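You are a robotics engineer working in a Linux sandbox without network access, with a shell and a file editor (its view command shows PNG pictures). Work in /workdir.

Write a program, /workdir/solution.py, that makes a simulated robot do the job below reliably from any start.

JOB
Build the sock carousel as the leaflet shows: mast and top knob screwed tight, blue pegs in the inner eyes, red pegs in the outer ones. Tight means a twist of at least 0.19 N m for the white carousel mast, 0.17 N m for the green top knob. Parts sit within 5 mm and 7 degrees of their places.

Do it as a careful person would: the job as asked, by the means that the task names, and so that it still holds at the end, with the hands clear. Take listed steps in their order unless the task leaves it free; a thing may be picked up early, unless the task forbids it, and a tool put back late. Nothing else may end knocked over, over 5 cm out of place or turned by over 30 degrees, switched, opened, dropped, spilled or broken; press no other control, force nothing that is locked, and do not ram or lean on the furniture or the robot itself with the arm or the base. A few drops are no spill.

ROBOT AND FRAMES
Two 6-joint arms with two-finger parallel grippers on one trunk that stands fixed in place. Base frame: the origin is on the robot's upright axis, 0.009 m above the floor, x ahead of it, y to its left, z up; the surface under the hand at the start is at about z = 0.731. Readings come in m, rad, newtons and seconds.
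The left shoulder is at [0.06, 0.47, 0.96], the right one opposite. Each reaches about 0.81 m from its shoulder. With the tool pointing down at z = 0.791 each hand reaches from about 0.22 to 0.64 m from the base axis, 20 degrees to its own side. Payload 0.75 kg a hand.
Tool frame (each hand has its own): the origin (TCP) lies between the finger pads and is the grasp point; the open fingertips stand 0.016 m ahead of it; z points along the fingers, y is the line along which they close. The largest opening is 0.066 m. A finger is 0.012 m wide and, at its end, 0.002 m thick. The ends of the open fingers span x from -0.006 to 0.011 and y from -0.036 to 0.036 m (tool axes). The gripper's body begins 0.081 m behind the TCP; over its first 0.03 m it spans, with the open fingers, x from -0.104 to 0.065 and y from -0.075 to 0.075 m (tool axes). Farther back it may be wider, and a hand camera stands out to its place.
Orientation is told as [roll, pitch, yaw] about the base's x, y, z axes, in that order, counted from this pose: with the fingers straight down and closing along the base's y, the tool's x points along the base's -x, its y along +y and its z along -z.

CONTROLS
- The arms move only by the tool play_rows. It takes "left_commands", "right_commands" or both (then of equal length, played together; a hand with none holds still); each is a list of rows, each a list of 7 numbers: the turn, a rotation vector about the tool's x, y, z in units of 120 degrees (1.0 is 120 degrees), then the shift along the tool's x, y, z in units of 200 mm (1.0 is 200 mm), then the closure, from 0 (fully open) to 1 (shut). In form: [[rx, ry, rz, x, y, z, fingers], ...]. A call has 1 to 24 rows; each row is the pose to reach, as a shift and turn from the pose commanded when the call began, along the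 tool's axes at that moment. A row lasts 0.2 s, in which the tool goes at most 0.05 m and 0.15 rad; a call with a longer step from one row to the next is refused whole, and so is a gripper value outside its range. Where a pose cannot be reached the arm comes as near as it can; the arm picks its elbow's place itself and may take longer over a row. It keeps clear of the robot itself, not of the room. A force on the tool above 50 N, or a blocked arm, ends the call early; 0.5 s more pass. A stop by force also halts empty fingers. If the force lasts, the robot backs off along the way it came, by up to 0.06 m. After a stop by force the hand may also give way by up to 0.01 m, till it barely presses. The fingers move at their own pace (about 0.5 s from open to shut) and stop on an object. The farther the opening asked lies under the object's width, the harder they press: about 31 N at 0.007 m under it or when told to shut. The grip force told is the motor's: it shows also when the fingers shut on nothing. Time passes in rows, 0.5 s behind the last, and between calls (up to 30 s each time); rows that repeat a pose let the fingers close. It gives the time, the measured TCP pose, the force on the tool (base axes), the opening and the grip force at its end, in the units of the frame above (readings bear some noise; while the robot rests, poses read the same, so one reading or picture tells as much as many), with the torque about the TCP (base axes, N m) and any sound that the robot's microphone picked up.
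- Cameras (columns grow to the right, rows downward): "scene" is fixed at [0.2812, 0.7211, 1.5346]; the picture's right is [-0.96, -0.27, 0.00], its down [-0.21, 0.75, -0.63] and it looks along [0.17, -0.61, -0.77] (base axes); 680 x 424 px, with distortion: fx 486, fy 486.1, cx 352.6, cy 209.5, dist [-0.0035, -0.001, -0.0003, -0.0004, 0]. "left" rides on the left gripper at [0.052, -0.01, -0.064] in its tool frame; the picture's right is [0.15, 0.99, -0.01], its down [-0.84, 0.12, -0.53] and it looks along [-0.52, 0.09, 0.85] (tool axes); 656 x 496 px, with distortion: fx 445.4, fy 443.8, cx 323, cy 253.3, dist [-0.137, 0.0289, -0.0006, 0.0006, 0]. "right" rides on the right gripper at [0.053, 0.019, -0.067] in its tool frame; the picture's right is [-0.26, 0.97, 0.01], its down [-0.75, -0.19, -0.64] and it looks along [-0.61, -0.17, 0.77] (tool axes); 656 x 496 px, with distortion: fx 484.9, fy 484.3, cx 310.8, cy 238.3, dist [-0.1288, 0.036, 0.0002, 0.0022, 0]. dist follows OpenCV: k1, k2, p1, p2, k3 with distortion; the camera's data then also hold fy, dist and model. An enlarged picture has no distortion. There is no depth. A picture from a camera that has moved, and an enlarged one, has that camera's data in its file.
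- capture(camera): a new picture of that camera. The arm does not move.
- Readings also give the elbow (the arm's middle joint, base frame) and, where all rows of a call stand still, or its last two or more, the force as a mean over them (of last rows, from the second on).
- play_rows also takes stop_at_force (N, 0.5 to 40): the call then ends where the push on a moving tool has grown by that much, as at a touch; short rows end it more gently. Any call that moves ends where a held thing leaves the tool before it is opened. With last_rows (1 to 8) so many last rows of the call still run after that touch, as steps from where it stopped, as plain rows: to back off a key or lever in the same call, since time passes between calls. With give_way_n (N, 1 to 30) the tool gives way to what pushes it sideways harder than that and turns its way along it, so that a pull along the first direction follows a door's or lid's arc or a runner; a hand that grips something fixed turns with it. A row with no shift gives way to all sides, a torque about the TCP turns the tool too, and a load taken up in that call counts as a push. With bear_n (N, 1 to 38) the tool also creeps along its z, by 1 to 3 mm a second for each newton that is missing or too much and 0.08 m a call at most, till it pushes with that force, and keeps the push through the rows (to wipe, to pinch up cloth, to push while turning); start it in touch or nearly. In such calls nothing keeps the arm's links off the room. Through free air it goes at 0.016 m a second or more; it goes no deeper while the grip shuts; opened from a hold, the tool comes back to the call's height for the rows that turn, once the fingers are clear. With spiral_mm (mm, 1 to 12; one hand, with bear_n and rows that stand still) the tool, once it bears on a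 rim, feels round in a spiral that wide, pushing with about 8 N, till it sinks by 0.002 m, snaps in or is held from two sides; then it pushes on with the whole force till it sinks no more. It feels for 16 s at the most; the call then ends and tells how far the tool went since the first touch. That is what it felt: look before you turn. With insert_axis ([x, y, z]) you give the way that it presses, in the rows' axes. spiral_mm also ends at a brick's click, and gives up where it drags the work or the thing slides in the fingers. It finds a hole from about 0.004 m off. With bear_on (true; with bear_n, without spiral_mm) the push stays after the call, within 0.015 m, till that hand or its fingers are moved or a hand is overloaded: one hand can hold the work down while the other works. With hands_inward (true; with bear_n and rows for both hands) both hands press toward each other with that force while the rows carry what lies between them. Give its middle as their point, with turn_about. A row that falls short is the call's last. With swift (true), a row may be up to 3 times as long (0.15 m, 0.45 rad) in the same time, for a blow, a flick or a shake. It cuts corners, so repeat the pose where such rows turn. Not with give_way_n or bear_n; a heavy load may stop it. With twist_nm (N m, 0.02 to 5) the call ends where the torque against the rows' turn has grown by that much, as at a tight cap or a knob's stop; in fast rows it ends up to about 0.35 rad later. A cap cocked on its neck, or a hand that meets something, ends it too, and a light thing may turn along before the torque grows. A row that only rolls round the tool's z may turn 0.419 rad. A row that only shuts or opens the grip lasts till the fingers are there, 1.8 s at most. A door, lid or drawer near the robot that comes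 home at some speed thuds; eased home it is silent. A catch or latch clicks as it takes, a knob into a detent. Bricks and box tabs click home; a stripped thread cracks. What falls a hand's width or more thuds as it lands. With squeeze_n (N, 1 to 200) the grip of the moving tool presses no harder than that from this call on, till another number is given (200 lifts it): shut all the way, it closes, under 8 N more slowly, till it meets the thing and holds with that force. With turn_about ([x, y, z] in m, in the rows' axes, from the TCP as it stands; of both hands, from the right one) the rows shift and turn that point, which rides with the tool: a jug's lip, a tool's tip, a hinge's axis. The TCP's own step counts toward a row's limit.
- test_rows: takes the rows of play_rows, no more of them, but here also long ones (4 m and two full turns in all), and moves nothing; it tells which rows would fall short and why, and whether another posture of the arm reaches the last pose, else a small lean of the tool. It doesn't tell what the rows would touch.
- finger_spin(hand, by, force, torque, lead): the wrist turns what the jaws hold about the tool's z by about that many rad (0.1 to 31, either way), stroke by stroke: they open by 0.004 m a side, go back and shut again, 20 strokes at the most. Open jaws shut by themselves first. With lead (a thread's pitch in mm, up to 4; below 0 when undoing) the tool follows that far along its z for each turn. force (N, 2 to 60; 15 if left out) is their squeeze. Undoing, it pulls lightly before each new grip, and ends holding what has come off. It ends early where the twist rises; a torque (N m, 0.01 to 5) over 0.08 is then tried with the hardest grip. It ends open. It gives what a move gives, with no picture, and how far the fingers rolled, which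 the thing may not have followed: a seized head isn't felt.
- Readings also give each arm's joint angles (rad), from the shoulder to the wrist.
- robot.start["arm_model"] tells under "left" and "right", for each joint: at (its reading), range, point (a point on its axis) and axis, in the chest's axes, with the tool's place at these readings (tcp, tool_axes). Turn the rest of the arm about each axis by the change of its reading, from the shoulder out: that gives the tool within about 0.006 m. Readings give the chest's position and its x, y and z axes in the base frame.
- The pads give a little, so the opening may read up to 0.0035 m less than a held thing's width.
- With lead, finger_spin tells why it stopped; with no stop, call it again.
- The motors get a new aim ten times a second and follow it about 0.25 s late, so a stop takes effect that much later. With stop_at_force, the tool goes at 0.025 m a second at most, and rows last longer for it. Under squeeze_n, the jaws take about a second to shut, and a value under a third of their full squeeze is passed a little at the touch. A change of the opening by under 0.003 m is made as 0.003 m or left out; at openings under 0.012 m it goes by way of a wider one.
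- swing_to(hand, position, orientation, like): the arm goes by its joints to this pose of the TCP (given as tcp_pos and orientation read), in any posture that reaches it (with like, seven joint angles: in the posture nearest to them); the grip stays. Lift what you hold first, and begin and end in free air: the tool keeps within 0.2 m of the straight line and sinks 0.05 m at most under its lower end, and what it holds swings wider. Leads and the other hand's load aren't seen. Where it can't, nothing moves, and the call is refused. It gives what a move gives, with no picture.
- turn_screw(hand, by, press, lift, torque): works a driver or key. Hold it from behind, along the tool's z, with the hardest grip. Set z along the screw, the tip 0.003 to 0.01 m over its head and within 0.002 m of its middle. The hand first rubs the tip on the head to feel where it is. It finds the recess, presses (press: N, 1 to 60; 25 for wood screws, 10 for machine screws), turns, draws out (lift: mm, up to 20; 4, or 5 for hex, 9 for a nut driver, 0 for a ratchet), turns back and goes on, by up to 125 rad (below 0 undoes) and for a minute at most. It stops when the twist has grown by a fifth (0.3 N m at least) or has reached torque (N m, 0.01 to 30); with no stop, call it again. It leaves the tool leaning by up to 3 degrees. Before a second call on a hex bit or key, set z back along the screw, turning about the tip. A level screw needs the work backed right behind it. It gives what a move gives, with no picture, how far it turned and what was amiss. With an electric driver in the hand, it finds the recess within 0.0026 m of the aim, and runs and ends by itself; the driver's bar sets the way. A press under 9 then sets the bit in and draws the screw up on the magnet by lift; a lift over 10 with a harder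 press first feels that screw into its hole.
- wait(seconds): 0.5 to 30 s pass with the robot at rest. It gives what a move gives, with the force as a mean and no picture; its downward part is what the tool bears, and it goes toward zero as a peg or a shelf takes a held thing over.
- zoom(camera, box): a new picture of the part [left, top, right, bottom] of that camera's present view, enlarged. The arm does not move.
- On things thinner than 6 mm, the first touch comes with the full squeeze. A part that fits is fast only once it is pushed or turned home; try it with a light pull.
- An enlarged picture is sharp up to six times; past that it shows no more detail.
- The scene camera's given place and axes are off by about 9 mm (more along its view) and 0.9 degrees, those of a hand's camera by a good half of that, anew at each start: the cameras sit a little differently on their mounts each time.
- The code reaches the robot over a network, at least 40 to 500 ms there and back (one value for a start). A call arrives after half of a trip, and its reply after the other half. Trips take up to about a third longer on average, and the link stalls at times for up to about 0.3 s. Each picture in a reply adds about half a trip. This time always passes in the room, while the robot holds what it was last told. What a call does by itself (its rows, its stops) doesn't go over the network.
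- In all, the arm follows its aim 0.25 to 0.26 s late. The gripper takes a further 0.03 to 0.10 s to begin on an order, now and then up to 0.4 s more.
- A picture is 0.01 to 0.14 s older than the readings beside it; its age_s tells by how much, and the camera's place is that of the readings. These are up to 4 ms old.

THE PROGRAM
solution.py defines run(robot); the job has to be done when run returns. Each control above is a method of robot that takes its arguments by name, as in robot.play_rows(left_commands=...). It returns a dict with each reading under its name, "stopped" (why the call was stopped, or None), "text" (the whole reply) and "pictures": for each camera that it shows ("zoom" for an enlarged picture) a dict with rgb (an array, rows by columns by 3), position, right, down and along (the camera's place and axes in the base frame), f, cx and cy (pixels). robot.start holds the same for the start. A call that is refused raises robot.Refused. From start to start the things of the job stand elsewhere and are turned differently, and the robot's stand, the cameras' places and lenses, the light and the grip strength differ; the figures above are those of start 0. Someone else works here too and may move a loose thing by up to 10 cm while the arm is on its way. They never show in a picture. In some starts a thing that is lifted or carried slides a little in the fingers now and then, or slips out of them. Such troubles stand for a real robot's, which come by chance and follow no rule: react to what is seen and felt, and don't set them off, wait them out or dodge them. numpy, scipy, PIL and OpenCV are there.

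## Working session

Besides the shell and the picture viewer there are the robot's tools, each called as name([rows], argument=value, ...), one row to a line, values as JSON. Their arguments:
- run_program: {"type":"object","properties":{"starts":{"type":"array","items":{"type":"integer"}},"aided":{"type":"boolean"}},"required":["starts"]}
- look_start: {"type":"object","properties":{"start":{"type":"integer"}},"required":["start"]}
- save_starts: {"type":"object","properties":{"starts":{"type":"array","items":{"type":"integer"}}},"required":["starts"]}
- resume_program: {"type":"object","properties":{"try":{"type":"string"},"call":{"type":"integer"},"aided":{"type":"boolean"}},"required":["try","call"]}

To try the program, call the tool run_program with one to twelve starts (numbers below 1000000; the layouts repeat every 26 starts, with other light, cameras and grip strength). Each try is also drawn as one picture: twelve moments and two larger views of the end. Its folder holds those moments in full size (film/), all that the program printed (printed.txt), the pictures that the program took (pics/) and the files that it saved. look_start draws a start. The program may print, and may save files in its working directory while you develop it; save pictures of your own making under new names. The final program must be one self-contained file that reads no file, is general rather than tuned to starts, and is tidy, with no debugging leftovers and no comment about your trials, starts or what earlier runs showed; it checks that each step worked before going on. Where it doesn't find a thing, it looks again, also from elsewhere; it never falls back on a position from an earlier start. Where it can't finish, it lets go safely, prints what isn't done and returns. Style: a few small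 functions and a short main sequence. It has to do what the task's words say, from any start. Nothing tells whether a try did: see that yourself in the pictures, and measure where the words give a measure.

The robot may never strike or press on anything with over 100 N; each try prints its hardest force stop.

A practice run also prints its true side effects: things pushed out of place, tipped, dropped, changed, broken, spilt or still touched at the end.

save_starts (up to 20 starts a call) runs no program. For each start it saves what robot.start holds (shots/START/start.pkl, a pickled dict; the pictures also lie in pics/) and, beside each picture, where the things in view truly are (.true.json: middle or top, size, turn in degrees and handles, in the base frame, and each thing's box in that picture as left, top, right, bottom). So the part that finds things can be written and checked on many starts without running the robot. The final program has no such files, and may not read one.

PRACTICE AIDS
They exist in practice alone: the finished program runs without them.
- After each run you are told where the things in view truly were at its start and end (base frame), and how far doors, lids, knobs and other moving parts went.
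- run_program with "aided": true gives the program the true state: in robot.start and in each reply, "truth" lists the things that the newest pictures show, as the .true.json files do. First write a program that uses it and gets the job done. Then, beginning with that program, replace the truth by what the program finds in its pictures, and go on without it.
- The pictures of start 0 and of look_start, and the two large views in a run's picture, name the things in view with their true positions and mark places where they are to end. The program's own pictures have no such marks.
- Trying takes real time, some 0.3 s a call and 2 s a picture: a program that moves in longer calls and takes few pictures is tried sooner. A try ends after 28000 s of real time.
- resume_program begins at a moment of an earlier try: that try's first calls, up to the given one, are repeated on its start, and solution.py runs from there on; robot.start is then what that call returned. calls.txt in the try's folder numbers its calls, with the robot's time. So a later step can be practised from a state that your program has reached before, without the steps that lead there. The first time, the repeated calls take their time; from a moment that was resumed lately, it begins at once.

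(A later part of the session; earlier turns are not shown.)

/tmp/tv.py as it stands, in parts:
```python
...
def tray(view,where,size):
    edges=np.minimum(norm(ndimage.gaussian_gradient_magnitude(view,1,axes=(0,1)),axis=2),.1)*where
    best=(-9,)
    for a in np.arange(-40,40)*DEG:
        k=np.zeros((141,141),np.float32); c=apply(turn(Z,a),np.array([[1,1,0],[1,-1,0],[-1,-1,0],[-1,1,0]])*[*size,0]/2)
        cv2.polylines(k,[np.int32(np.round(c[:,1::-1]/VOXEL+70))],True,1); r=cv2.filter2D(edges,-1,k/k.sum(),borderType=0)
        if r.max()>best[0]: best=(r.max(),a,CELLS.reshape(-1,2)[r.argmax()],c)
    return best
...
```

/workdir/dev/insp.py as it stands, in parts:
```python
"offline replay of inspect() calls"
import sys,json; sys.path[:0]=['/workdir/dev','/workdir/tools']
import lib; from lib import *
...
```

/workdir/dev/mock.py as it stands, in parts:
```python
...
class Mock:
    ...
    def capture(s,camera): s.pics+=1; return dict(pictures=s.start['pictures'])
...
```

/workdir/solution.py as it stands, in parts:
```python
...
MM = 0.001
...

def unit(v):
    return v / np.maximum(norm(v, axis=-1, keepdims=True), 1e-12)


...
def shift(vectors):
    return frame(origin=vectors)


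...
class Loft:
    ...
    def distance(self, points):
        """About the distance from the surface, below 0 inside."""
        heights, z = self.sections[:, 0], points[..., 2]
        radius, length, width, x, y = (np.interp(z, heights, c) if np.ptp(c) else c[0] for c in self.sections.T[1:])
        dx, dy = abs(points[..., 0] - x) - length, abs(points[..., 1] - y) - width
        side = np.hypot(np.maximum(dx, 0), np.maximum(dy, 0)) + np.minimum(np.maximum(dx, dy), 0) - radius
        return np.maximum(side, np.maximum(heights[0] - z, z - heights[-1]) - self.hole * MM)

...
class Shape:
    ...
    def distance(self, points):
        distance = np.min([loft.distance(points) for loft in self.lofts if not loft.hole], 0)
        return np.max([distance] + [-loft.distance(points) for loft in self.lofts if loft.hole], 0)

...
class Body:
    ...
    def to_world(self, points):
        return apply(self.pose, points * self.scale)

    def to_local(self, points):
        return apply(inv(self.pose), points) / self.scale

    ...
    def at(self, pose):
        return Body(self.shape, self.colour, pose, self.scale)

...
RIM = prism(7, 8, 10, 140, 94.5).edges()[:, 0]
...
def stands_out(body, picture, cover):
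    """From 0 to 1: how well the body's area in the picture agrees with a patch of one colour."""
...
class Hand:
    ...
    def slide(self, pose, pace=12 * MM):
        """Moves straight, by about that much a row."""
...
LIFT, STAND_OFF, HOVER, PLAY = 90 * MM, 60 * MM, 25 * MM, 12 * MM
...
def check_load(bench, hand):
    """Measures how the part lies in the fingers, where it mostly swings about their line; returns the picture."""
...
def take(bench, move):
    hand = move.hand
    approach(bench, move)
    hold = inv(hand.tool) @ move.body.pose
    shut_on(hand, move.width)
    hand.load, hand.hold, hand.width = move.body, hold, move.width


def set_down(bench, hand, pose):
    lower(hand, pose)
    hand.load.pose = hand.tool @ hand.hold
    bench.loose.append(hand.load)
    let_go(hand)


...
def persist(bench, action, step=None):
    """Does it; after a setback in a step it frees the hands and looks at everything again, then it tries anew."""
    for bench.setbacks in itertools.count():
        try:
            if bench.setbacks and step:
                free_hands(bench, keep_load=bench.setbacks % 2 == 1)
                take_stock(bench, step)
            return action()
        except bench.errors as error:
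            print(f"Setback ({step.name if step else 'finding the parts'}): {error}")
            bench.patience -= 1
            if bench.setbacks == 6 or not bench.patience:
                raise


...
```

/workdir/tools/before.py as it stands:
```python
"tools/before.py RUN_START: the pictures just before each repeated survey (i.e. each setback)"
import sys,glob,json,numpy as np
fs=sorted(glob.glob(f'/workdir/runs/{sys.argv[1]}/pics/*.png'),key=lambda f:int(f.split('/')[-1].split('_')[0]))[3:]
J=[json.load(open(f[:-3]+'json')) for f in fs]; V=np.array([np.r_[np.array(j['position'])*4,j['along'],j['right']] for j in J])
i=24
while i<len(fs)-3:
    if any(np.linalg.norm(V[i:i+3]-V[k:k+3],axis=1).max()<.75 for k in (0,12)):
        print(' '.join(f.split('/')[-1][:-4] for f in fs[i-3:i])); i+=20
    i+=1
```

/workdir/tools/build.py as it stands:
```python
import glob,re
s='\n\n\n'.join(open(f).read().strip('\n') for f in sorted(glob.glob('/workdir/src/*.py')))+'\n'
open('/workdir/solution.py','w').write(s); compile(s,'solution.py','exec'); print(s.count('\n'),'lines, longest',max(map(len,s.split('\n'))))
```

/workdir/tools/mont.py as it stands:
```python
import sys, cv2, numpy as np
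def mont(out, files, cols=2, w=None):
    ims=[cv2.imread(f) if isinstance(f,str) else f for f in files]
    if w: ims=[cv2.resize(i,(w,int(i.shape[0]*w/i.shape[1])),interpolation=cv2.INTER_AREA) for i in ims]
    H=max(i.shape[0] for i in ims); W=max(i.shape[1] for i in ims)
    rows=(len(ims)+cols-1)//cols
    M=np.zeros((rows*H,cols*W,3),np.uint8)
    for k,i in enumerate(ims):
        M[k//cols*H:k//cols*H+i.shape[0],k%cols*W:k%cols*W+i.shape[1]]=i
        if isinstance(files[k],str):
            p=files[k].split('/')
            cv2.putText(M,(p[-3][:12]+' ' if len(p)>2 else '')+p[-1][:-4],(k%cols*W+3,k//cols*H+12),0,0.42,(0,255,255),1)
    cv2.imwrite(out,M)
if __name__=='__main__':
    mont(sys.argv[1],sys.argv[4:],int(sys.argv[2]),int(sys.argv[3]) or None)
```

```bash
cd /workdir; P=runs/050_start122/pics; ls $P | grep png | sort -n | awk -F_ '$1>430 && $1<900' | sed 's/.png//; s/eft//; s/ight//' | tr '\n' ' '; Q=runs/050_start128/pics;  python tools/mont.py view/a.png 3 520 $P/453_left.png $P/458_left.png $P/460_left.png $P/663_left.png $P/669_left.png $P/673_left.png $Q/560_right.png $Q/1095_right.png $Q/1099_right.png
```

```text
431_l 436_l 442_l 444_l 449_l 453_l 458_l 460_l 465_l 468_l 471_l 474_l 477_l 480_l 483_l 486_l 490_l 493_l 497_l 500_l 506_r 509_r 512_r 516_r 519_r 522_r 525_r 528_r 531_r 534_r 537_r 540_r 547_l 550_l 554_l 557_l 560_l 565_l 568_l 572_l 576_l 579_l 582_l 585_l 590_l 593_l 596_l 599_l 603_l 608_l 610_l 614_l 618_l 620_l 624_l 628_l 632_l 634_l 638_l 643_l 646_l 653_l 657_l 661_l 663_l 669_l 673_l 680_r 683_r 686_r 689_r 692_r 695_r 698_r 701_r 703_r 706_r 709_r 712_r 720_l 740_l 743_l 746_l 749_l 753_l 756_l 759_l 762_l 765_l 768_l 771_l 774_l 780_r 783_r 787_r 790_r 793_r 797_r 800_r 803_r 806_r 809_r 812_r 815_r 822_l 825_l 829_l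 833_l 836_l 839_l 842_l 845_l 848_l 851_l 854_l 857_l 860_l 863_l 866_l 872_r 875_r 878_r 882_r 885_r 888_r 891_r 894_r 897_r 
```

View /workdir/view/a.png

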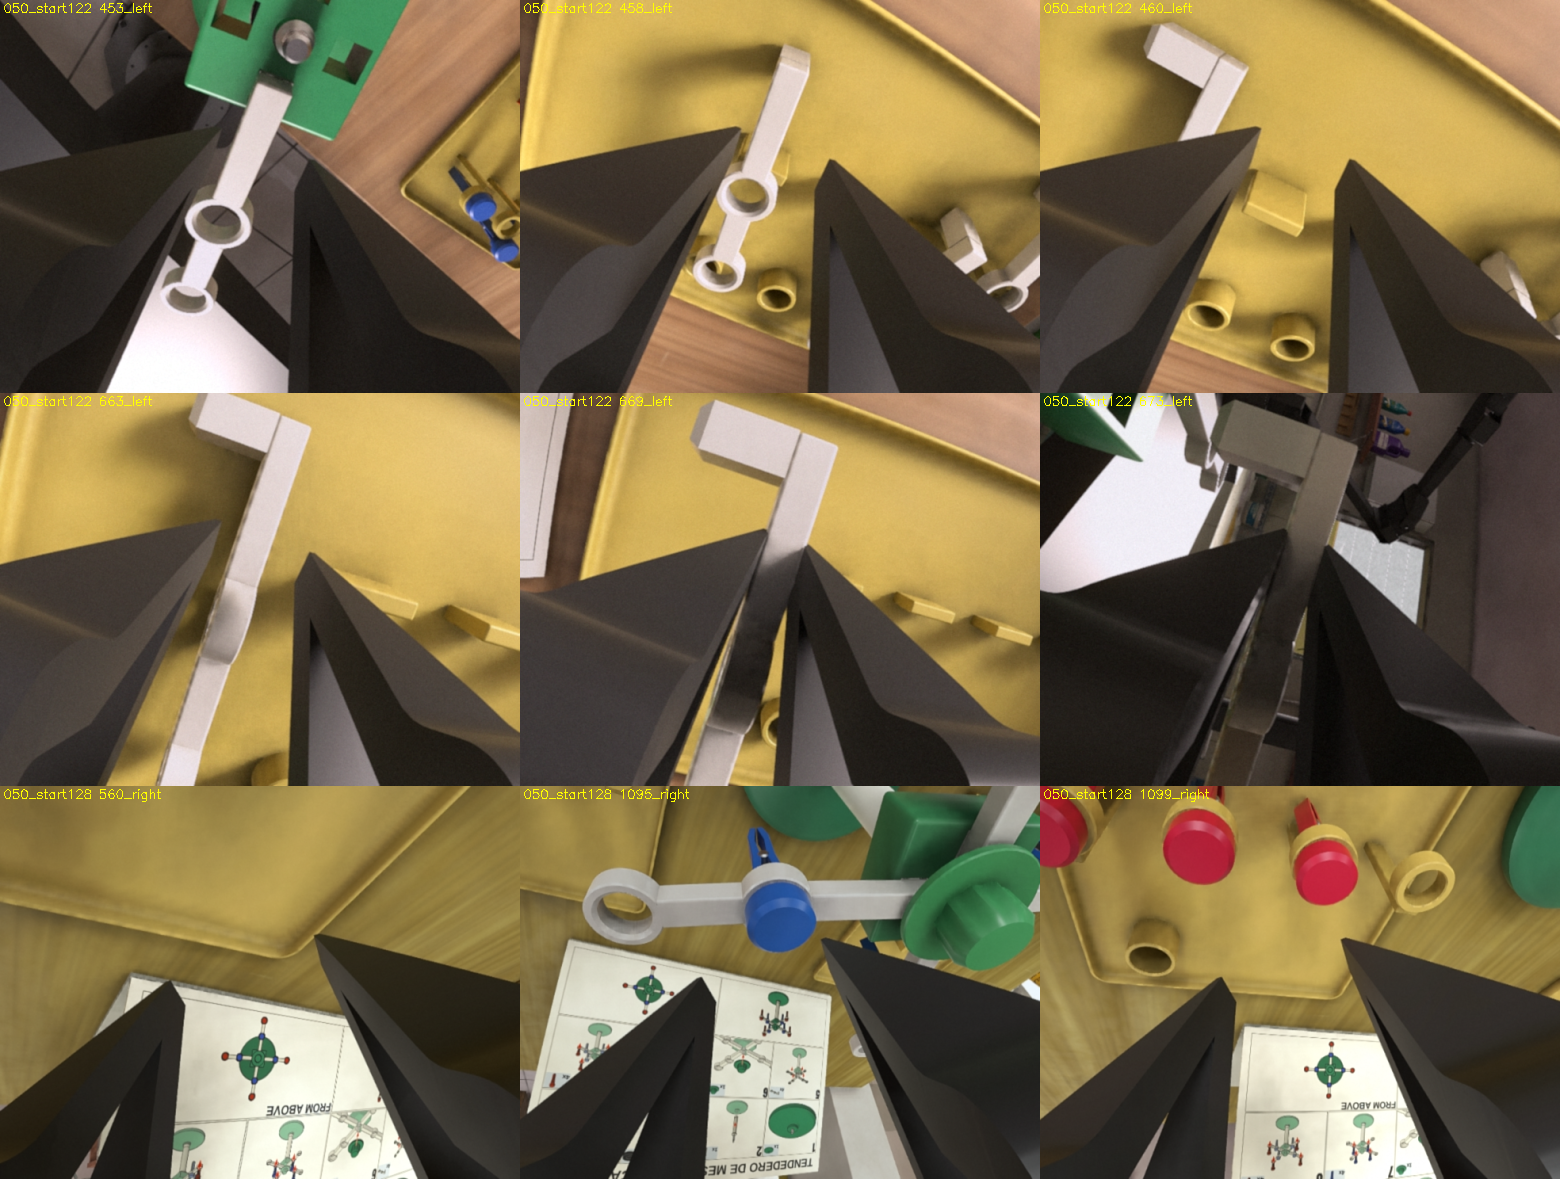

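```bash
cd /workdir; python - <<'EOF'
import sys; sys.path.insert(0,'/workdir/tools'); from ed import *
sub('10_','''def unit(v):''','''class Jammed(Failed):
    """A step would only work by force, so it is not tried again."""


def unit(v):''')
fn('pick_up','''
def is_deep_on_rim(part, tray):
    return np.sum(part.shape.lofts[0].distance(part.to_local(tray.to_world(RIM))) < -3 * MM) > 40


def came_along(hand, tray):
    picture = hand.capture()
    return stands_out(tray.at(shift(LIFT * Z) @ tray.pose), picture, hand.load) > stands_out(tray, picture, hand.load) + 0.2


def pick_up(bench, move):
    take(bench, move)
    hand, gripped = move.hand, move.hand.tool
    trays = [tray for tray in bench.trays if is_deep_on_rim(move.body, tray)]
    bench.loose.remove(move.body)
    hand.slide(shift(LIFT * Z) @ gripped)
    if any(came_along(hand, tray) for tray in trays):
        set_down(bench, hand, gripped)
        raise Jammed("the part is stuck fast on its tray")
    check_load(bench, hand)
''')
sub('90_','if bench.setbacks == 6 or not bench.patience:','if bench.setbacks == 6 or not bench.patience or isinstance(error, Jammed):')
EOF
export OMP_NUM_THREADS=1; (python dev/mock.py 23 > /tmp/a.txt 2>&1 &) ; python dev/mock.py 12; sleep 8; cat /tmp/a.txt; python tools/build.py; cp solution.py /tmp/solution_v3.py
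```

```text
12 (727 605) [look 5] (607 500) m:R90/1.8 c:L25/2.9 h:R10/0.6 a:L31/2.6 a:L-12/3.2 SPIN45 a:L31/2.8 a:L-25/3.5 k:L25/0.7 b:R10/0.2 b:R18/0.5 b:R10/0.5 b:R25/0.5 r:R10/0.2 r:R31/0.7 r:R37/0.8 SPIN135 r:R10/0.2 The carousel is built.
| sim 1713 calls 764 pics 254 cpu 39
23 (590 671) [look 5] (496 589) m:R60/2.0 c:L10/0.4 h:L10/2.4 a:L10/0.6 a:L-0/0.7 a:L-0/0.7 SPIN-45 a:L0/0.7 k:R25/0.6 b:R10/0.2 b:R37/0.8 b:R25/0.8 SPIN135 b:R10/0.3 r:R10/0.4 SPIN45 r:R10/0.2 SPIN90 r:R10/0.2 SPIN90 r:R10/0.2 The carousel is built.
| sim 1550 calls 732 pics 216 cpu 35
1875 lines, longest 145
```

run_program(starts=[200,201,202,203,204,205,206,207,208,209,210,211])

```text
start 200: the program ran to its end; ended at 2195 s after 1202 calls; force stops 0; side effects: none; picture: runs/051_start200/film.png
truly, at the start (base frame, m): weighted carousel foot middle [0.503, 0.107, 0.755], turned 165.0 degrees; black thrust collar middle [0.539, 0.316, 0.74], turned 21.0 degrees; green square hub middle [0.495, 0.435, 0.75], turned 114.0 degrees; white carousel arm middle [0.302, 0.299, 0.753], turned 109.0 degrees; blue swivel peg middle [0.423, -0.156, 0.776], turned -66.0 degrees; red swivel peg middle [0.507, -0.118, 0.776], turned -66.0 degrees; white carousel arm middle [0.338, 0.351, 0.749], turned 96.0 degrees; blue swivel peg middle [0.431, -0.224, 0.772], turned -98.0 degrees; red swivel peg middle [0.527, -0.163, 0.776], turned -66.0 degrees; white carousel arm middle [0.397, 0.345, 0.751], turned 114.0 degrees; blue swivel peg middle [0.463, -0.245, 0.776], turned -66.0 degrees; red swivel peg middle [0.547, -0.208, 0.776], turned -66.0 degrees; white carousel arm middle [0.446, 0.345, 0.753], turned 112.0 degrees; blue swivel peg middle [0.539, -0.258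, 0.772], turned -34.0 degrees; red swivel peg middle [0.483, -0.29, 0.776], turned 127.0 degrees; white carousel mast middle [0.621, -0.299, 0.747], turned -160.0 degrees
truly, at the end (base frame, m): weighted carousel foot middle [0.362, 0.064, 0.755], turned 169.0 degrees; green square hub middle [0.362, 0.064, 0.927], turned 116.0 degrees; white carousel arm middle [0.328, 0.135, 0.933], turned 116.0 degrees; blue swivel peg middle [0.293, 0.03, 0.926], turned -56.0 degrees; red swivel peg middle [0.42, -0.054, 0.924], turned -78.0 degrees; white carousel arm middle [0.397, -0.007, 0.933], turned -64.0 degrees; blue swivel peg middle [0.329, 0.133, 0.925], turned 133.0 degrees; red swivel peg middle [0.479, 0.121, 0.923], turned 102.0 degrees; white carousel arm middle [0.433, 0.099, 0.933], turned 26.0 degrees; blue swivel peg middle [0.432, 0.098, 0.925], turned -112.0 degrees; red swivel peg middle [0.305, 0.182, 0.924], turned 176.0 degrees; white carousel arm middle [0.291, 0.03, 0.933], turned -154.0 degrees; blue swivel peg middle [0.396, -0.005, 0.926], turned 27.0 degrees; red swivel peg middle [0.244, 0.007, 0.925], turned -77.0 degrees; white carousel mast middle [0.362, 0.064, 0.864], turned 119.0 degrees; green top knob middle [0.362, 0.064, 0.965], turned -4.0 degrees
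The carousel is built.

start 201: the program ran to its end; ended at 6209 s after 2834 calls; force stops 0; side effects: sc peg red1 is still touched; picture: runs/051_start201/film.png
truly, at the start (base frame, m): weighted carousel foot middle [0.372, 0.031, 0.759], turned -70.0 degrees; black thrust collar middle [0.494, 0.257, 0.746], turned -146.0 degrees; green square hub middle [0.485, 0.348, 0.755], turned 129.0 degrees; white carousel arm middle [0.28, 0.32, 0.757], turned -93.0 degrees; blue swivel peg middle [0.25, -0.134, 0.778], turned -92.0 degrees; red swivel peg middle [0.334, -0.137, 0.778], turned 0.0 degrees; white carousel arm middle [0.326, 0.317, 0.757], turned -93.0 degrees; blue swivel peg middle [0.249, -0.179, 0.778], turned -92.0 degrees; red swivel peg middle [0.246, -0.267, 0.778], turned -154.0 degrees; white carousel arm middle [0.372, 0.315, 0.757], turned -93.0 degrees; blue swivel peg middle [0.248, -0.223, 0.778], turned -92.0 degrees; red swivel peg middle [0.331, -0.226, 0.778], turned 0.0 degrees; white carousel arm middle [0.433, 0.246, 0.749], turned -105.0 degrees; blue swivel peg middle [0.355, -0.168, 0.775], turned -102.0 degrees; red swivel peg middle [0.307, -0.287, 0.775], turned -34.0 degrees; white carousel mast middle [0.409, -0.276, 0.831], turned -24.0 degrees
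truly, at the end (base frame, m): weighted carousel foot middle [0.295, 0.043, 0.759], turned -72.0 degrees; green square hub middle [0.295, 0.042, 0.916], turned 74.0 degrees; white carousel arm middle [0.225, 0.061, 0.921], turned 164.0 degrees; blue swivel peg middle [0.314, 0.11, 0.915], turned 179.0 degrees; white carousel arm middle [0.364, 0.023, 0.92], turned -16.0 degrees; blue swivel peg middle [0.362, 0.023, 0.914], turned 130.0 degrees; red swivel peg middle [0.409, 0.011, 0.913], turned -13.0 degrees; white carousel arm middle [0.314, 0.111, 0.921], turned 74.0 degrees; blue swivel peg middle [0.227, 0.061, 0.914], turned 32.0 degrees; red swivel peg middle [0.263, -0.072, 0.912], turned 123.0 degrees; white carousel arm middle [0.276, -0.027, 0.921], turned -106.0 degrees; blue swivel peg middle [0.276, -0.025, 0.914], turned -93.0 degrees; red swivel peg middle [0.327, 0.157, 0.913], turned -47.0 degrees; white carousel mast middle [0.295, 0.043, 0.859], turned 52.0 degrees; green top knob middle [0.295, 0.043, 0.95], turned 143.0 degrees; carousel arm tray middle [0.391, 0.312, 0.751], turned -93.0 degrees
Setback (white mast): the part slipped out of the fingers
Setback (red pegs): the part slipped out of the fingers
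Setback (red pegs): no hand can get at the part
Setback (red pegs): no hand can get at the part
Setback (red pegs): no hand can get at the part
Setback (red pegs): no hand can get at the part
Setback (red pegs): no hand can get at the part
Setback (red pegs): no hand can get at the part
Setback (red pegs): no hand can get at the part
Setback (red pegs): no hand can get at the part
Setback (red pegs): no hand can get at the part
Setback (red pegs): no hand can get at the part
Setback (red pegs): no hand can get at the part
Setback (red pegs): no hand can get at the part
Giving up: no hand can get at the part. Not done: red pegs, the last check of tightness.

start 202: the program ran to its end; ended at 2223 s after 1334 calls; force stops 0; side effects: none; picture: runs/051_start202/film.png
truly, at the start (base frame, m): weighted carousel foot middle [0.494, 0.19, 0.763], turned 156.0 degrees; black thrust collar middle [0.524, 0.322, 0.749], turned 98.0 degrees; green square hub middle [0.544, 0.421, 0.759], turned 169.0 degrees; white carousel arm middle [0.328, 0.442, 0.758], turned 91.0 degrees; blue swivel peg middle [0.46, -0.14, 0.784], turned 36.0 degrees; red swivel peg middle [0.353, -0.17, 0.78], turned -6.0 degrees; white carousel arm middle [0.391, 0.476, 0.754], turned 85.0 degrees; blue swivel peg middle [0.429, -0.091, 0.78], turned 15.0 degrees; red swivel peg middle [0.365, -0.106, 0.784], turned -158.0 degrees; white carousel arm middle [0.427, 0.391, 0.762], turned 79.0 degrees; blue swivel peg middle [0.446, -0.046, 0.784], turned 132.0 degrees; red swivel peg middle [0.358, -0.059, 0.784], turned 58.0 degrees; white carousel arm middle [0.472, 0.388, 0.762], turned 70.0 degrees; blue swivel peg middle [0.379, -0.2, 0.784], turned -82.0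 degrees; red swivel peg middle [0.467, -0.187, 0.784], turned 135.0 degrees; white carousel mast middle [0.541, -0.247, 0.756], turned -9.0 degrees
truly, at the end (base frame, m): weighted carousel foot middle [0.355, 0.082, 0.763], turned 165.0 degrees; green square hub middle [0.355, 0.082, 0.931], turned 126.0 degrees; white carousel arm middle [0.4, 0.02, 0.936], turned -54.0 degrees; blue swivel peg middle [0.295, 0.039, 0.929], turned -2.0 degrees; red swivel peg middle [0.458, 0.156, 0.927], turned 143.0 degrees; white carousel arm middle [0.31, 0.145, 0.936], turned 126.0 degrees; blue swivel peg middle [0.415, 0.126, 0.929], turned 52.0 degrees; red swivel peg middle [0.251, 0.007, 0.928], turned 61.0 degrees; white carousel arm middle [0.417, 0.127, 0.936], turned 36.0 degrees; blue swivel peg middle [0.311, 0.143, 0.93], turned 66.0 degrees; red swivel peg middle [0.43, -0.021, 0.928], turned 8.0 degrees; white carousel arm middle [0.293, 0.037, 0.936], turned -144.0 degrees; blue swivel peg middle [0.399, 0.021, 0.93], turned 160.0 degrees; red swivel peg middle [0.28, 0.185, 0.928], turned -164.0 degrees; white carousel mast middle [0.355, 0.082, 0.87], turned 5.0 degrees; green top knob middle [0.355, 0.082, 0.968], turned 82.0 degrees
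The carousel is built.

start 203: the program ran to its end; ended at 2886 s after 1632 calls; force stops 0; side effects: none; picture: runs/051_start203/film.png
truly, at the start (base frame, m): weighted carousel foot middle [0.457, 0.054, 0.771], turned 94.0 degrees; black thrust collar middle [0.565, 0.263, 0.756], turned 67.0 degrees; green square hub middle [0.509, 0.348, 0.766], turned -161.0 degrees; white carousel arm middle [0.312, 0.285, 0.767], turned 104.0 degrees; blue swivel peg middle [0.352, -0.135, 0.793], turned -83.0 degrees; red swivel peg middle [0.364, -0.235, 0.793], turned 8.0 degrees; white carousel arm middle [0.351, 0.301, 0.769], turned -81.0 degrees; blue swivel peg middle [0.446, -0.123, 0.793], turned -129.0 degrees; red swivel peg middle [0.458, -0.223, 0.793], turned 127.0 degrees; white carousel arm middle [0.403, 0.31, 0.769], turned -80.0 degrees; blue swivel peg middle [0.358, -0.185, 0.793], turned -180.0 degrees; red swivel peg middle [0.37, -0.285, 0.793], turned 164.0 degrees; white carousel arm middle [0.455, 0.319, 0.769], turned -80.0 degrees; blue swivel peg middle [0.452, -0.173, 0.793], turned -96.0 degrees; red swivel peg middle [0.464, -0.273, 0.793], turned -83.0 degrees; white carousel mast middle [0.42, -0.334, 0.763], turned 5.0 degrees
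truly, at the end (base frame, m): weighted carousel foot middle [0.327, 0.05, 0.771], turned 95.0 degrees; green square hub middle [0.326, 0.05, 0.949], turned 110.0 degrees; white carousel arm middle [0.354, -0.027, 0.955], turned -70.0 degrees; blue swivel peg middle [0.3, 0.124, 0.947], turned 124.0 degrees; red swivel peg middle [0.198, 0.004, 0.946], turned 101.0 degrees; white carousel arm middle [0.403, 0.078, 0.955], turned 20.0 degrees; blue swivel peg middle [0.353, -0.024, 0.947], turned -78.0 degrees; red swivel peg middle [0.281, 0.176, 0.945], turned 25.0 degrees; white carousel arm middle [0.299, 0.127, 0.955], turned 110.0 degrees; blue swivel peg middle [0.402, 0.076, 0.948], turned 86.0 degrees; red swivel peg middle [0.373, -0.078, 0.946], turned -164.0 degrees; white carousel arm middle [0.25, 0.022, 0.955], turned -160.0 degrees; blue swivel peg middle [0.252, 0.022, 0.947], turned -57.0 degrees; red swivel peg middle [0.455, 0.095, 0.946], turned -121.0 degrees; green top knob middle [0.327, 0.05, 0.988], turned -9.0 degrees; carousel arm tray middle [0.424, 0.311, 0.762], turned -80.0 degrees
Setback (white mast): the part slipped out of the fingers
The carousel is built.

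start 204: the program ran to its end; ended at 2477 s after 1401 calls; force stops 0; side effects: none; picture: runs/051_start204/film.png
truly, at the start (base frame, m): weighted carousel foot middle [0.535, 0.074, 0.756], turned -46.0 degrees; black thrust collar middle [0.512, 0.255, 0.74], turned 148.0 degrees; green square hub middle [0.414, 0.458, 0.746], turned 1.0 degrees; white carousel arm middle [0.271, 0.293, 0.753], turned -83.0 degrees; blue swivel peg middle [0.407, -0.133, 0.777], turned -79.0 degrees; red swivel peg middle [0.5, -0.114, 0.777], turned 152.0 degrees; white carousel arm middle [0.323, 0.299, 0.753], turned -83.0 degrees; blue swivel peg middle [0.416, -0.183, 0.777], turned -112.0 degrees; red swivel peg middle [0.51, -0.164, 0.777], turned -8.0 degrees; white carousel arm middle [0.375, 0.295, 0.753], turned 95.0 degrees; blue swivel peg middle [0.426, -0.233, 0.777], turned -106.0 degrees; red swivel peg middle [0.52, -0.214, 0.777], turned 129.0 degrees; white carousel arm middle [0.426, 0.285, 0.753], turned 101.0 degrees; blue swivel peg middle [0.436, -0.283, 0.777], turned -79.0 degrees; red swivel peg middle [0.53, -0.264, 0.777], turned -89.0 degrees; white carousel mast middle [0.505, -0.329, 0.748], turned 114.0 degrees
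truly, at the end (base frame, m): weighted carousel foot middle [0.368, 0.064, 0.756], turned -38.0 degrees; green square hub middle [0.369, 0.064, 0.935], turned 158.0 degrees; white carousel arm middle [0.4, 0.141, 0.941], turned 68.0 degrees; blue swivel peg middle [0.294, 0.095, 0.933], turned -144.0 degrees; red swivel peg middle [0.495, 0.013, 0.931], turned -109.0 degrees; white carousel arm middle [0.292, 0.095, 0.941], turned 158.0 degrees; blue swivel peg middle [0.339, -0.009, 0.933], turned -74.0 degrees; red swivel peg middle [0.42, 0.19, 0.931], turned -174.0 degrees; white carousel arm middle [0.338, -0.012, 0.941], turned -112.0 degrees; blue swivel peg middle [0.399, 0.139, 0.933], turned 96.0 degrees; red swivel peg middle [0.242, 0.116, 0.931], turned 11.0 degrees; white carousel arm middle [0.445, 0.033, 0.941], turned -22.0 degrees; blue swivel peg middle [0.442, 0.035, 0.933], turned 173.0 degrees; red swivel peg middle [0.318, -0.061, 0.931], turned -67.0 degrees; white carousel mast middle [0.368, 0.064, 0.87], turned 0.0 degrees; green top knob middle [0.368, 0.064, 0.974], turned -53.0 degrees
Setback (blue pegs): the part did not stay in its seat
The carousel is built.

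start 205: the program ran to its end; ended at 1280 s after 600 calls; force stops 0; side effects: none; picture: runs/051_start205/film.png
truly, at the start (base frame, m): weighted carousel foot middle [0.478, 0.058, 0.763], turned -134.0 degrees; black thrust collar middle [0.543, 0.274, 0.747], turned 141.0 degrees; green square hub middle [0.456, 0.464, 0.758], turned -4.0 degrees; white carousel arm middle [0.329, 0.328, 0.76], turned 88.0 degrees; blue swivel peg middle [0.382, -0.216, 0.785], turned 131.0 degrees; red swivel peg middle [0.394, -0.113, 0.785], turned -96.0 degrees; white carousel arm middle [0.395, 0.359, 0.758], turned 86.0 degrees; blue swivel peg middle [0.388, -0.165, 0.785], turned -81.0 degrees; red swivel peg middle [0.292, -0.154, 0.785], turned -97.0 degrees; white carousel arm middle [0.436, 0.339, 0.759], turned 84.0 degrees; blue swivel peg middle [0.286, -0.205, 0.785], turned 97.0 degrees; red swivel peg middle [0.28, -0.257, 0.785], turned -89.0 degrees; white carousel arm middle [0.49, 0.365, 0.757], turned 68.0 degrees; blue swivel peg middle [0.297, -0.103, 0.785], turned -94.0 degrees; red swivel peg middle [0.377, -0.268, 0.785], turned -96.0 degrees; white carousel mast middle [0.472, -0.335, 0.755], turned 176.0 degrees
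truly, at the end (base frame, m): weighted carousel foot middle [0.326, 0.051, 0.763], turned -128.0 degrees; black thrust collar middle [0.326, 0.051, 0.925], turned 96.0 degrees; green square hub middle [0.455, 0.466, 0.758], turned -4.0 degrees; white carousel arm middle [0.327, 0.316, 0.76], turned 87.0 degrees; blue swivel peg middle [0.382, -0.216, 0.785], turned 131.0 degrees; red swivel peg middle [0.394, -0.113, 0.785], turned -96.0 degrees; white carousel arm middle [0.391, 0.328, 0.757], turned 78.0 degrees; blue swivel peg middle [0.388, -0.165, 0.785], turned -81.0 degrees; white carousel arm middle [0.433, 0.308, 0.76], turned 82.0 degrees; blue swivel peg middle [0.286, -0.205, 0.785], turned 97.0 degrees; red swivel peg middle [0.28, -0.257, 0.785], turned -89.0 degrees; white carousel arm middle [0.489, 0.303, 0.76], turned 69.0 degrees; red swivel peg middle [0.377, -0.268, 0.785], turned -96.0 degrees; white carousel mast middle [0.326, 0.051, 0.879], turned 98.0 degrees; green top knob middle [0.497, -0.145, 0.755], turned -32.0 degrees; carousel arm tray middle [0.458, 0.347, 0.753], turned -94.0 degrees
Setback (white mast): the fingers did not close on the part
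Setback (white mast): no hand can get at the part
Setback (green hub): the part is stuck fast on its tray
Giving up: the part is stuck fast on its tray. Not done: green hub, white arms, green knob, blue pegs, red pegs, the last check of tightness.

start 206: the program ran to its end; ended at 2807 s after 1629 calls; force stops 2, the hardest at 68 N; side effects: none; picture: runs/051_start206/film.png
truly, at the start (base frame, m): weighted carousel foot middle [0.373, 0.058, 0.759], turned 33.0 degrees; black thrust collar middle [0.527, 0.296, 0.743], turned 53.0 degrees; green square hub middle [0.494, 0.395, 0.754], turned -64.0 degrees; white carousel arm middle [0.265, 0.327, 0.757], turned -82.0 degrees; blue swivel peg middle [0.332, -0.116, 0.781], turned 29.0 degrees; red swivel peg middle [0.345, -0.166, 0.781], turned -144.0 degrees; white carousel arm middle [0.318, 0.317, 0.757], turned 112.0 degrees; blue swivel peg middle [0.426, -0.092, 0.781], turned 93.0 degrees; red swivel peg middle [0.438, -0.142, 0.781], turned 55.0 degrees; white carousel arm middle [0.374, 0.361, 0.753], turned 88.0 degrees; blue swivel peg middle [0.358, -0.215, 0.781], turned 111.0 degrees; red swivel peg middle [0.451, -0.191, 0.781], turned 71.0 degrees; white carousel arm middle [0.416, 0.348, 0.755], turned 87.0 degrees; blue swivel peg middle [0.371, -0.265, 0.781], turned 144.0 degrees; red swivel peg middle [0.464, -0.241, 0.781], turned 95.0 degrees; white carousel mast middle [0.515, -0.238, 0.842], turned -83.0 degrees
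truly, at the end (base frame, m): weighted carousel foot middle [0.301, 0.05, 0.759], turned 34.0 degrees; green square hub middle [0.301, 0.051, 0.94], turned -174.0 degrees; white carousel arm middle [0.293, 0.133, 0.946], turned 96.0 degrees; blue swivel peg middle [0.309, -0.029, 0.938], turned 152.0 degrees; red swivel peg middle [0.438, 0.065, 0.937], turned -19.0 degrees; white carousel arm middle [0.219, 0.042, 0.946], turned -174.0 degrees; blue swivel peg middle [0.293, 0.13, 0.938], turned -39.0 degrees; red swivel peg middle [0.164, 0.036, 0.937], turned -154.0 degrees; white carousel arm middle [0.31, -0.032, 0.946], turned -84.0 degrees; blue swivel peg middle [0.382, 0.059, 0.938], turned -79.0 degrees; red swivel peg middle [0.287, 0.187, 0.936], turned -52.0 degrees; white carousel arm middle [0.384, 0.059, 0.946], turned 6.0 degrees; blue swivel peg middle [0.221, 0.042, 0.938], turned -129.0 degrees; red swivel peg middle [0.316, -0.087, 0.937], turned 94.0 degrees; white carousel mast middle [0.301, 0.05, 0.874], turned 88.0 degrees; green top knob middle [0.301, 0.05, 0.98], turned 10.0 degrees
The carousel is built.

start 207: the program ran to its end; ended at 2422 s after 1411 calls; force stops 0; side effects: none; picture: runs/051_start207/film.png
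truly, at the start (base frame, m): weighted carousel foot middle [0.414, 0.027, 0.772], turned 168.0 degrees; black thrust collar middle [0.467, 0.275, 0.756], turned 94.0 degrees; green square hub middle [0.49, 0.384, 0.766], turned 33.0 degrees; white carousel arm middle [0.269, 0.325, 0.768], turned 86.0 degrees; blue swivel peg middle [0.276, -0.138, 0.793], turned -119.0 degrees; red swivel peg middle [0.37, -0.137, 0.793], turned -44.0 degrees; white carousel arm middle [0.315, 0.335, 0.767], turned 90.0 degrees; blue swivel peg middle [0.276, -0.188, 0.793], turned 116.0 degrees; red swivel peg middle [0.277, -0.239, 0.793], turned 36.0 degrees; white carousel arm middle [0.365, 0.342, 0.766], turned 93.0 degrees; blue swivel peg middle [0.371, -0.187, 0.793], turned 34.0 degrees; red swivel peg middle [0.371, -0.238, 0.793], turned -89.0 degrees; white carousel arm middle [0.417, 0.324, 0.767], turned 89.0 degrees; blue swivel peg middle [0.372, -0.288, 0.793], turned -94.0 degrees; red swivel peg middle [0.277, -0.289, 0.793], turned 158.0 degrees; white carousel mast middle [0.449, -0.349, 0.764], turned -178.0 degrees
truly, at the end (base frame, m): weighted carousel foot middle [0.286, 0.047, 0.772], turned 165.0 degrees; green square hub middle [0.286, 0.047, 0.949], turned -114.0 degrees; white carousel arm middle [0.36, 0.013, 0.954], turned -24.0 degrees; blue swivel peg middle [0.253, -0.025, 0.947], turned -57.0 degrees; red swivel peg middle [0.341, 0.169, 0.945], turned 155.0 degrees; white carousel arm middle [0.212, 0.081, 0.954], turned 156.0 degrees; blue swivel peg middle [0.214, 0.08, 0.948], turned 156.0 degrees; red swivel peg middle [0.409, -0.009, 0.945], turned 133.0 degrees; white carousel arm middle [0.252, -0.027, 0.955], turned -114.0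 degrees; blue swivel peg middle [0.319, 0.118, 0.947], turned -134.0 degrees; red swivel peg middle [0.163, 0.103, 0.946], turned -34.0 degrees; white carousel arm middle [0.32, 0.121, 0.954], turned 66.0 degrees; blue swivel peg middle [0.358, 0.014, 0.947], turned -93.0 degrees; red swivel peg middle [0.23, -0.076, 0.946], turned 107.0 degrees; white carousel mast middle [0.286, 0.047, 0.884], turned 6.0 degrees; green top knob middle [0.286, 0.047, 0.988], turned 173.0 degrees
The carousel is built.

start 208: the program ran to its end; ended at 1872 s after 1135 calls; force stops 0; side effects: none; picture: runs/051_start208/film.png
truly, at the start (base frame, m): weighted carousel foot middle [0.466, 0.095, 0.754], turned -11.0 degrees; black thrust collar middle [0.512, 0.358, 0.74], turned 172.0 degrees; green square hub middle [0.508, 0.42, 0.749], turned 170.0 degrees; white carousel arm middle [0.302, 0.372, 0.752], turned 88.0 degrees; blue swivel peg middle [0.325, -0.081, 0.774], turned -94.0 degrees; red swivel peg middle [0.413, -0.087, 0.774], turned 24.0 degrees; white carousel arm middle [0.358, 0.401, 0.749], turned 97.0 degrees; blue swivel peg middle [0.397, -0.25, 0.77], turned -146.0 degrees; red swivel peg middle [0.41, -0.134, 0.774], turned -94.0 degrees; white carousel arm middle [0.399, 0.39, 0.752], turned -92.0 degrees; blue swivel peg middle [0.381, -0.187, 0.77], turned -131.0 degrees; red swivel peg middle [0.322, -0.128, 0.774], turned 64.0 degrees; white carousel arm middle [0.447, 0.403, 0.752], turned -79.0 degrees; blue swivel peg middle [0.315, -0.222, 0.774], turned -94.0 degrees; red swivel peg middle [0.318, -0.175, 0.774], turned 162.0 degrees; white carousel mast middle [0.484, -0.247, 0.83], turned 114.0 degrees
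truly, at the end (base frame, m): weighted carousel foot middle [0.313, 0.053, 0.754], turned -7.0 degrees; green square hub middle [0.313, 0.053, 0.92], turned -55.0 degrees; white carousel arm middle [0.357, -0.009, 0.925], turned -55.0 degrees; blue swivel peg middle [0.252, 0.01, 0.918], turned -57.0 degrees; red swivel peg middle [0.239, 0.157, 0.917], turned 78.0 degrees; white carousel arm middle [0.269, 0.115, 0.925], turned 125.0 degrees; blue swivel peg middle [0.356, -0.007, 0.918], turned 165.0 degrees; red swivel peg middle [0.416, 0.127, 0.917], turned 49.0 degrees; white carousel arm middle [0.251, 0.009, 0.925], turned -145.0 degrees; blue swivel peg middle [0.373, 0.096, 0.918], turned 23.0 degrees; red swivel peg middle [0.386, -0.05, 0.916], turned 16.0 degrees; white carousel arm middle [0.375, 0.097, 0.925], turned 35.0 degrees; blue swivel peg middle [0.27, 0.115, 0.919], turned -82.0 degrees; red swivel peg middle [0.209, -0.02, 0.917], turned -133.0 degrees; white carousel mast middle [0.313, 0.053, 0.86], turned 166.0 degrees; green top knob middle [0.313, 0.053, 0.956], turned -49.0 degrees
The carousel is built.

start 209: the program ran to its end; ended at 2287 s after 1295 calls; force stops 0; side effects: none; picture: runs/051_start209/film.png
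truly, at the start (base frame, m): weighted carousel foot middle [0.369, -0.124, 0.762], turned 76.0 degrees; black thrust collar middle [0.557, 0.052, 0.746], turned 157.0 degrees; green square hub middle [0.585, 0.169, 0.756], turned -139.0 degrees; white carousel arm middle [0.346, 0.183, 0.76], turned -103.0 degrees; blue swivel peg middle [0.287, -0.273, 0.784], turned 68.0 degrees; red swivel peg middle [0.25, -0.424, 0.784], turned 60.0 degrees; white carousel arm middle [0.403, 0.186, 0.756], turned 76.0 degrees; blue swivel peg middle [0.357, -0.397, 0.784], turned -118.0 degrees; red swivel peg middle [0.32, -0.455, 0.78], turned -53.0 degrees; white carousel arm middle [0.452, 0.159, 0.76], turned -103.0 degrees; blue swivel peg middle [0.37, -0.347, 0.784], turned 88.0 degrees; red swivel peg middle [0.275, -0.324, 0.784], turned -166.0 degrees; white carousel arm middle [0.508, 0.157, 0.757], turned 76.0 degrees; blue swivel peg middle [0.359, -0.282, 0.78], turned -143.0 degrees; red swivel peg middle [0.263, -0.374, 0.784], turned 81.0 degrees; white carousel mast middle [0.465, -0.458, 0.846], turned -69.0 degrees
truly, at the end (base frame, m): weighted carousel foot middle [0.328, -0.065, 0.762], turned 77.0 degrees; green square hub middle [0.328, -0.065, 0.945], turned 158.0 degrees; white carousel arm middle [0.406, -0.097, 0.95], turned -22.0 degrees; blue swivel peg middle [0.296, -0.141, 0.943], turned -16.0 degrees; red swivel peg middle [0.199, -0.012, 0.942], turned 85.0 degrees; white carousel arm middle [0.36, 0.013, 0.95], turned 68.0 degrees; blue swivel peg middle [0.253, -0.034, 0.943], turned 144.0 degrees; red swivel peg middle [0.456, -0.118, 0.941], turned 85.0 degrees; white carousel arm middle [0.296, -0.143, 0.95], turned -112.0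 degrees; blue swivel peg middle [0.359, 0.01, 0.943], turned 159.0 degrees; red swivel peg middle [0.381, 0.064, 0.941], turned 157.0 degrees; white carousel arm middle [0.25, -0.033, 0.951], turned 158.0 degrees; blue swivel peg middle [0.403, -0.096, 0.943], turned 11.0 degrees; red swivel peg middle [0.275, -0.193, 0.941], turned -167.0 degrees; white carousel mast middle [0.328, -0.065, 0.878], turned 5.0 degrees; green top knob middle [0.328, -0.065, 0.985], turned 128.0 degrees
Setback (green hub): a part is not where it was
The carousel is built.

start 210: the program ran to its end; ended at 2204 s after 1287 calls; force stops 0; side effects: none; picture: runs/051_start210/film.png
truly, at the start (base frame, m): weighted carousel foot middle [0.595, 0.065, 0.771], turned -168.0 degrees; black thrust collar middle [0.584, 0.343, 0.756], turned 154.0 degrees; green square hub middle [0.568, 0.428, 0.766], turned 57.0 degrees; white carousel arm middle [0.373, 0.354, 0.766], turned 104.0 degrees; blue swivel peg middle [0.4, -0.128, 0.791], turned -88.0 degrees; red swivel peg middle [0.491, -0.125, 0.791], turned -88.0 degrees; white carousel arm middle [0.422, 0.345, 0.769], turned 98.0 degrees; blue swivel peg middle [0.402, -0.176, 0.791], turned -88.0 degrees; red swivel peg middle [0.492, -0.173, 0.791], turned -88.0 degrees; white carousel arm middle [0.463, 0.375, 0.769], turned -72.0 degrees; blue swivel peg middle [0.403, -0.224, 0.791], turned -88.0 degrees; red swivel peg middle [0.493, -0.221, 0.791], turned -88.0 degrees; white carousel arm middle [0.511, 0.391, 0.769], turned -72.0 degrees; blue swivel peg middle [0.404, -0.272, 0.791], turned -88.0 degrees; red swivel peg middle [0.494, -0.27, 0.791], turned -88.0 degrees; white carousel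 mast middle [0.575, -0.275, 0.849], turned -14.0 degrees
truly, at the end (base frame, m): weighted carousel foot middle [0.384, 0.078, 0.771], turned -170.0 degrees; green square hub middle [0.384, 0.078, 0.94], turned -26.0 degrees; white carousel arm middle [0.35, 0.008, 0.946], turned -116.0 degrees; blue swivel peg middle [0.417, 0.147, 0.939], turned 124.0 degrees; red swivel peg middle [0.269, 0.134, 0.938], turned 92.0 degrees; white carousel arm middle [0.418, 0.148, 0.946], turned 64.0 degrees; blue swivel peg middle [0.351, 0.01, 0.939], turned -40.0 degrees; red swivel peg middle [0.44, 0.194, 0.937], turned 110.0 degrees; white carousel arm middle [0.314, 0.112, 0.946], turned 154.0 degrees; blue swivel peg middle [0.315, 0.111, 0.94], turned 141.0 degrees; red swivel peg middle [0.5, 0.021, 0.937], turned 18.0 degrees; white carousel arm middle [0.454, 0.044, 0.946], turned -26.0 degrees; blue swivel peg middle [0.453, 0.044, 0.939], turned 155.0 degrees; red swivel peg middle [0.328, -0.038, 0.937], turned -57.0 degrees; white carousel mast middle [0.384, 0.078, 0.879], turned 100.0 degrees; green top knob middle [0.384, 0.078, 0.978], turned 83.0 degrees
The carousel is built.

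start 211: the program ran to its end; ended at 2234 s after 1164 calls; force stops 0; side effects: none; picture: runs/051_start211/film.png
truly, at the start (base frame, m): weighted carousel foot middle [0.467, -0.017, 0.755], turned -155.0 degrees; black thrust collar middle [0.548, 0.278, 0.74], turned 6.0 degrees; green square hub middle [0.507, 0.38, 0.75], turned 39.0 degrees; white carousel arm middle [0.311, 0.289, 0.753], turned 87.0 degrees; blue swivel peg middle [0.504, -0.172, 0.776], turned 97.0 degrees; red swivel peg middle [0.437, -0.29, 0.776], turned 67.0 degrees; white carousel arm middle [0.361, 0.241, 0.746], turned -83.0 degrees; blue swivel peg middle [0.425, -0.242, 0.776], turned -77.0 degrees; red swivel peg middle [0.516, -0.221, 0.776], turned 151.0 degrees; white carousel arm middle [0.401, 0.314, 0.753], turned -81.0 degrees; blue swivel peg middle [0.414, -0.194, 0.776], turned 153.0 degrees; red swivel peg middle [0.527, -0.269, 0.776], turned 102.0 degrees; white carousel arm middle [0.45, 0.329, 0.75], turned 112.0 degrees; blue swivel peg middle [0.448, -0.338, 0.776], turned -59.0 degrees; red swivel peg middle [0.539, -0.317, 0.776], turned -77.0 degrees; white carousel mast middle [0.501, -0.406, 0.748], turned -70.0 degrees
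truly, at the end (base frame, m): weighted carousel foot middle [0.37, 0.077, 0.755], turned -148.0 degrees; green square hub middle [0.369, 0.077, 0.929], turned -21.0 degrees; white carousel arm middle [0.398, 0.152, 0.935], turned 69.0 degrees; blue swivel peg middle [0.342, 0.004, 0.928], turned 108.0 degrees; red swivel peg middle [0.493, 0.03, 0.925], turned -170.0 degrees; white carousel arm middle [0.341, 0.002, 0.935], turned -111.0 degrees; blue swivel peg middle [0.296, 0.105, 0.928], turned 87.0 degrees; red swivel peg middle [0.416, 0.201, 0.926], turned -4.0 degrees; white carousel arm middle [0.444, 0.048, 0.935], turned -21.0 degrees; blue swivel peg middle [0.397, 0.151, 0.928], turned 75.0 degrees; red swivel peg middle [0.322, -0.048, 0.926], turned 128.0 degrees; white carousel arm middle [0.294, 0.105, 0.935], turned 159.0 degrees; blue swivel peg middle [0.443, 0.049, 0.928], turned -180.0 degrees; red swivel peg middle [0.245, 0.124, 0.926], turned -140.0 degrees; white carousel mast middle [0.37, 0.077, 0.866], turned 108.0 degrees; green top knob middle [0.37, 0.077, 0.968], turned 149.0 degrees
The carousel is built.
```

View /workdir/runs/051_start201/film.png

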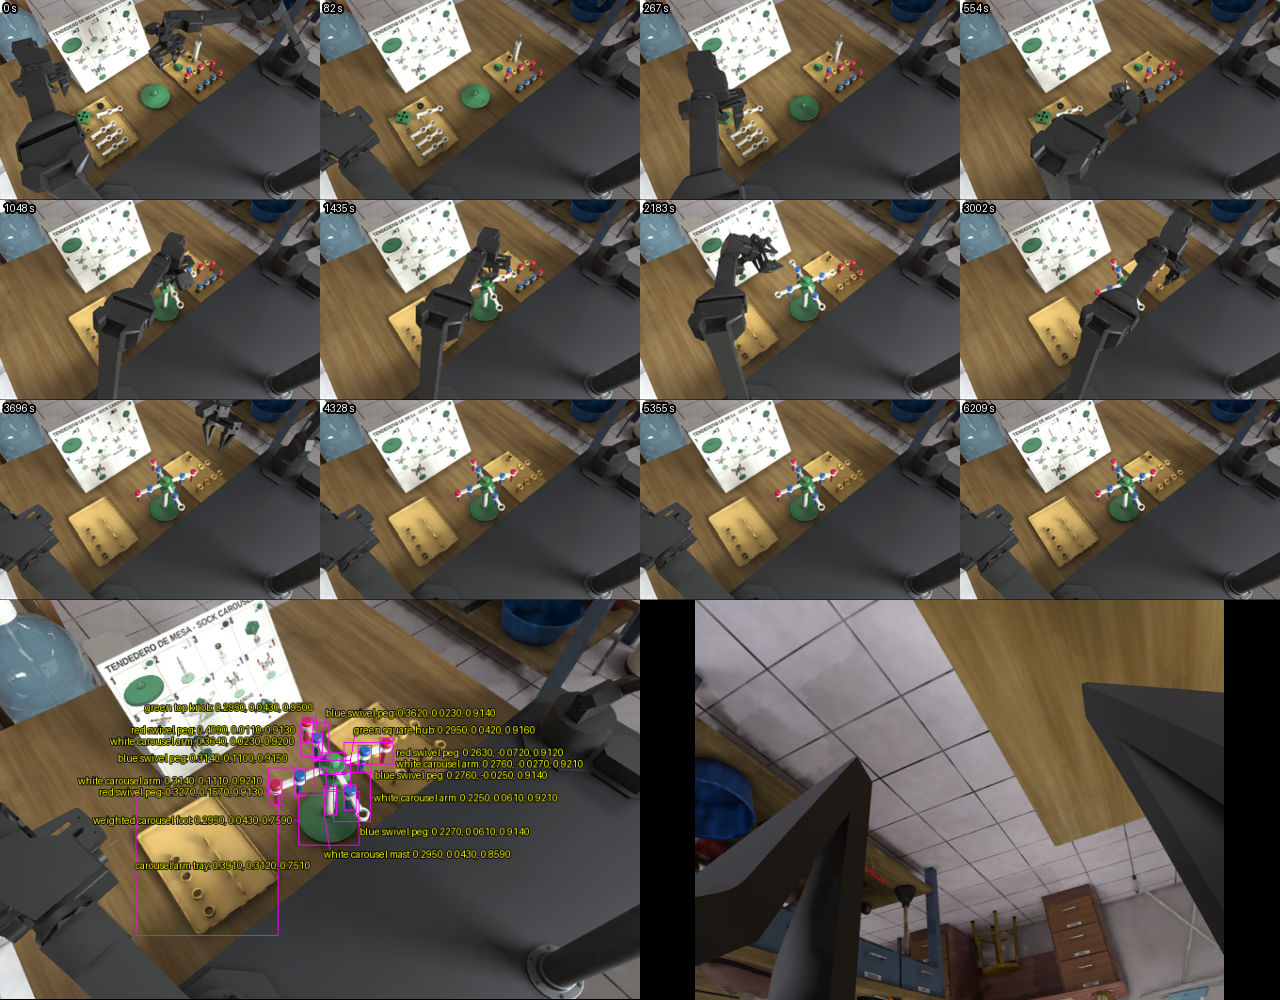

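```bash
cd /workdir; python tools/before.py 051_start201;  ls runs/051_start201/pics | grep png | sort -n | awk -F_ '$1>1150 && $1<1480' | sed 's/.png//; s/eft//; s/ight//' | tr '\n' ' '
```

```text
125_left 131_right 133_right
1128_right 1130_right 1135_right
1478_left 1480_left 1504_left
1629_left 1631_left 1651_left
1769_right 1773_right 1777_right
1897_right 1900_right 1904_right
2026_left 2030_left 2035_left
2153_right 2156_right 2160_right
2280_right 2283_right 2286_right
2407_left 2411_left 2415_left
2534_left 2537_left 2541_left
2662_left 2666_left 2670_left
2783_left 2787_left 2791_left
1153_l 1156_l 1159_l 1162_l 1165_l 1169_l 1172_l 1175_l 1178_l 1184_r 1187_r 1190_r 1193_r 1196_r 1199_r 1202_r 1205_r 1208_r 1211_r 1215_r 1218_r 1224_l 1229_l 1233_l 1237_l 1241_l 1244_l 1250_r 1254_r 1257_r 1263_l 1266_l 1270_l 1275_r 1277_r 1281_r 1285_r 1288_l 1291_l 1292_r 1294_r 1301_r 1305_r 1312_r 1314_r 1336_r 1340_r 1342_r 1346_r 1350_r 1353_l 1357_l 1358_r 1360_r 1362_l 1366_l 1367_r 1378_r 1382_r 1387_l 1389_l 1410_l 1413_l 1417_l 1423_r 1425_r 1433_r 1437_r 1440_l 1444_l 1445_r 1449_r 1451_l 1455_l 1456_r 1468_r 1472_r 1478_l 
```

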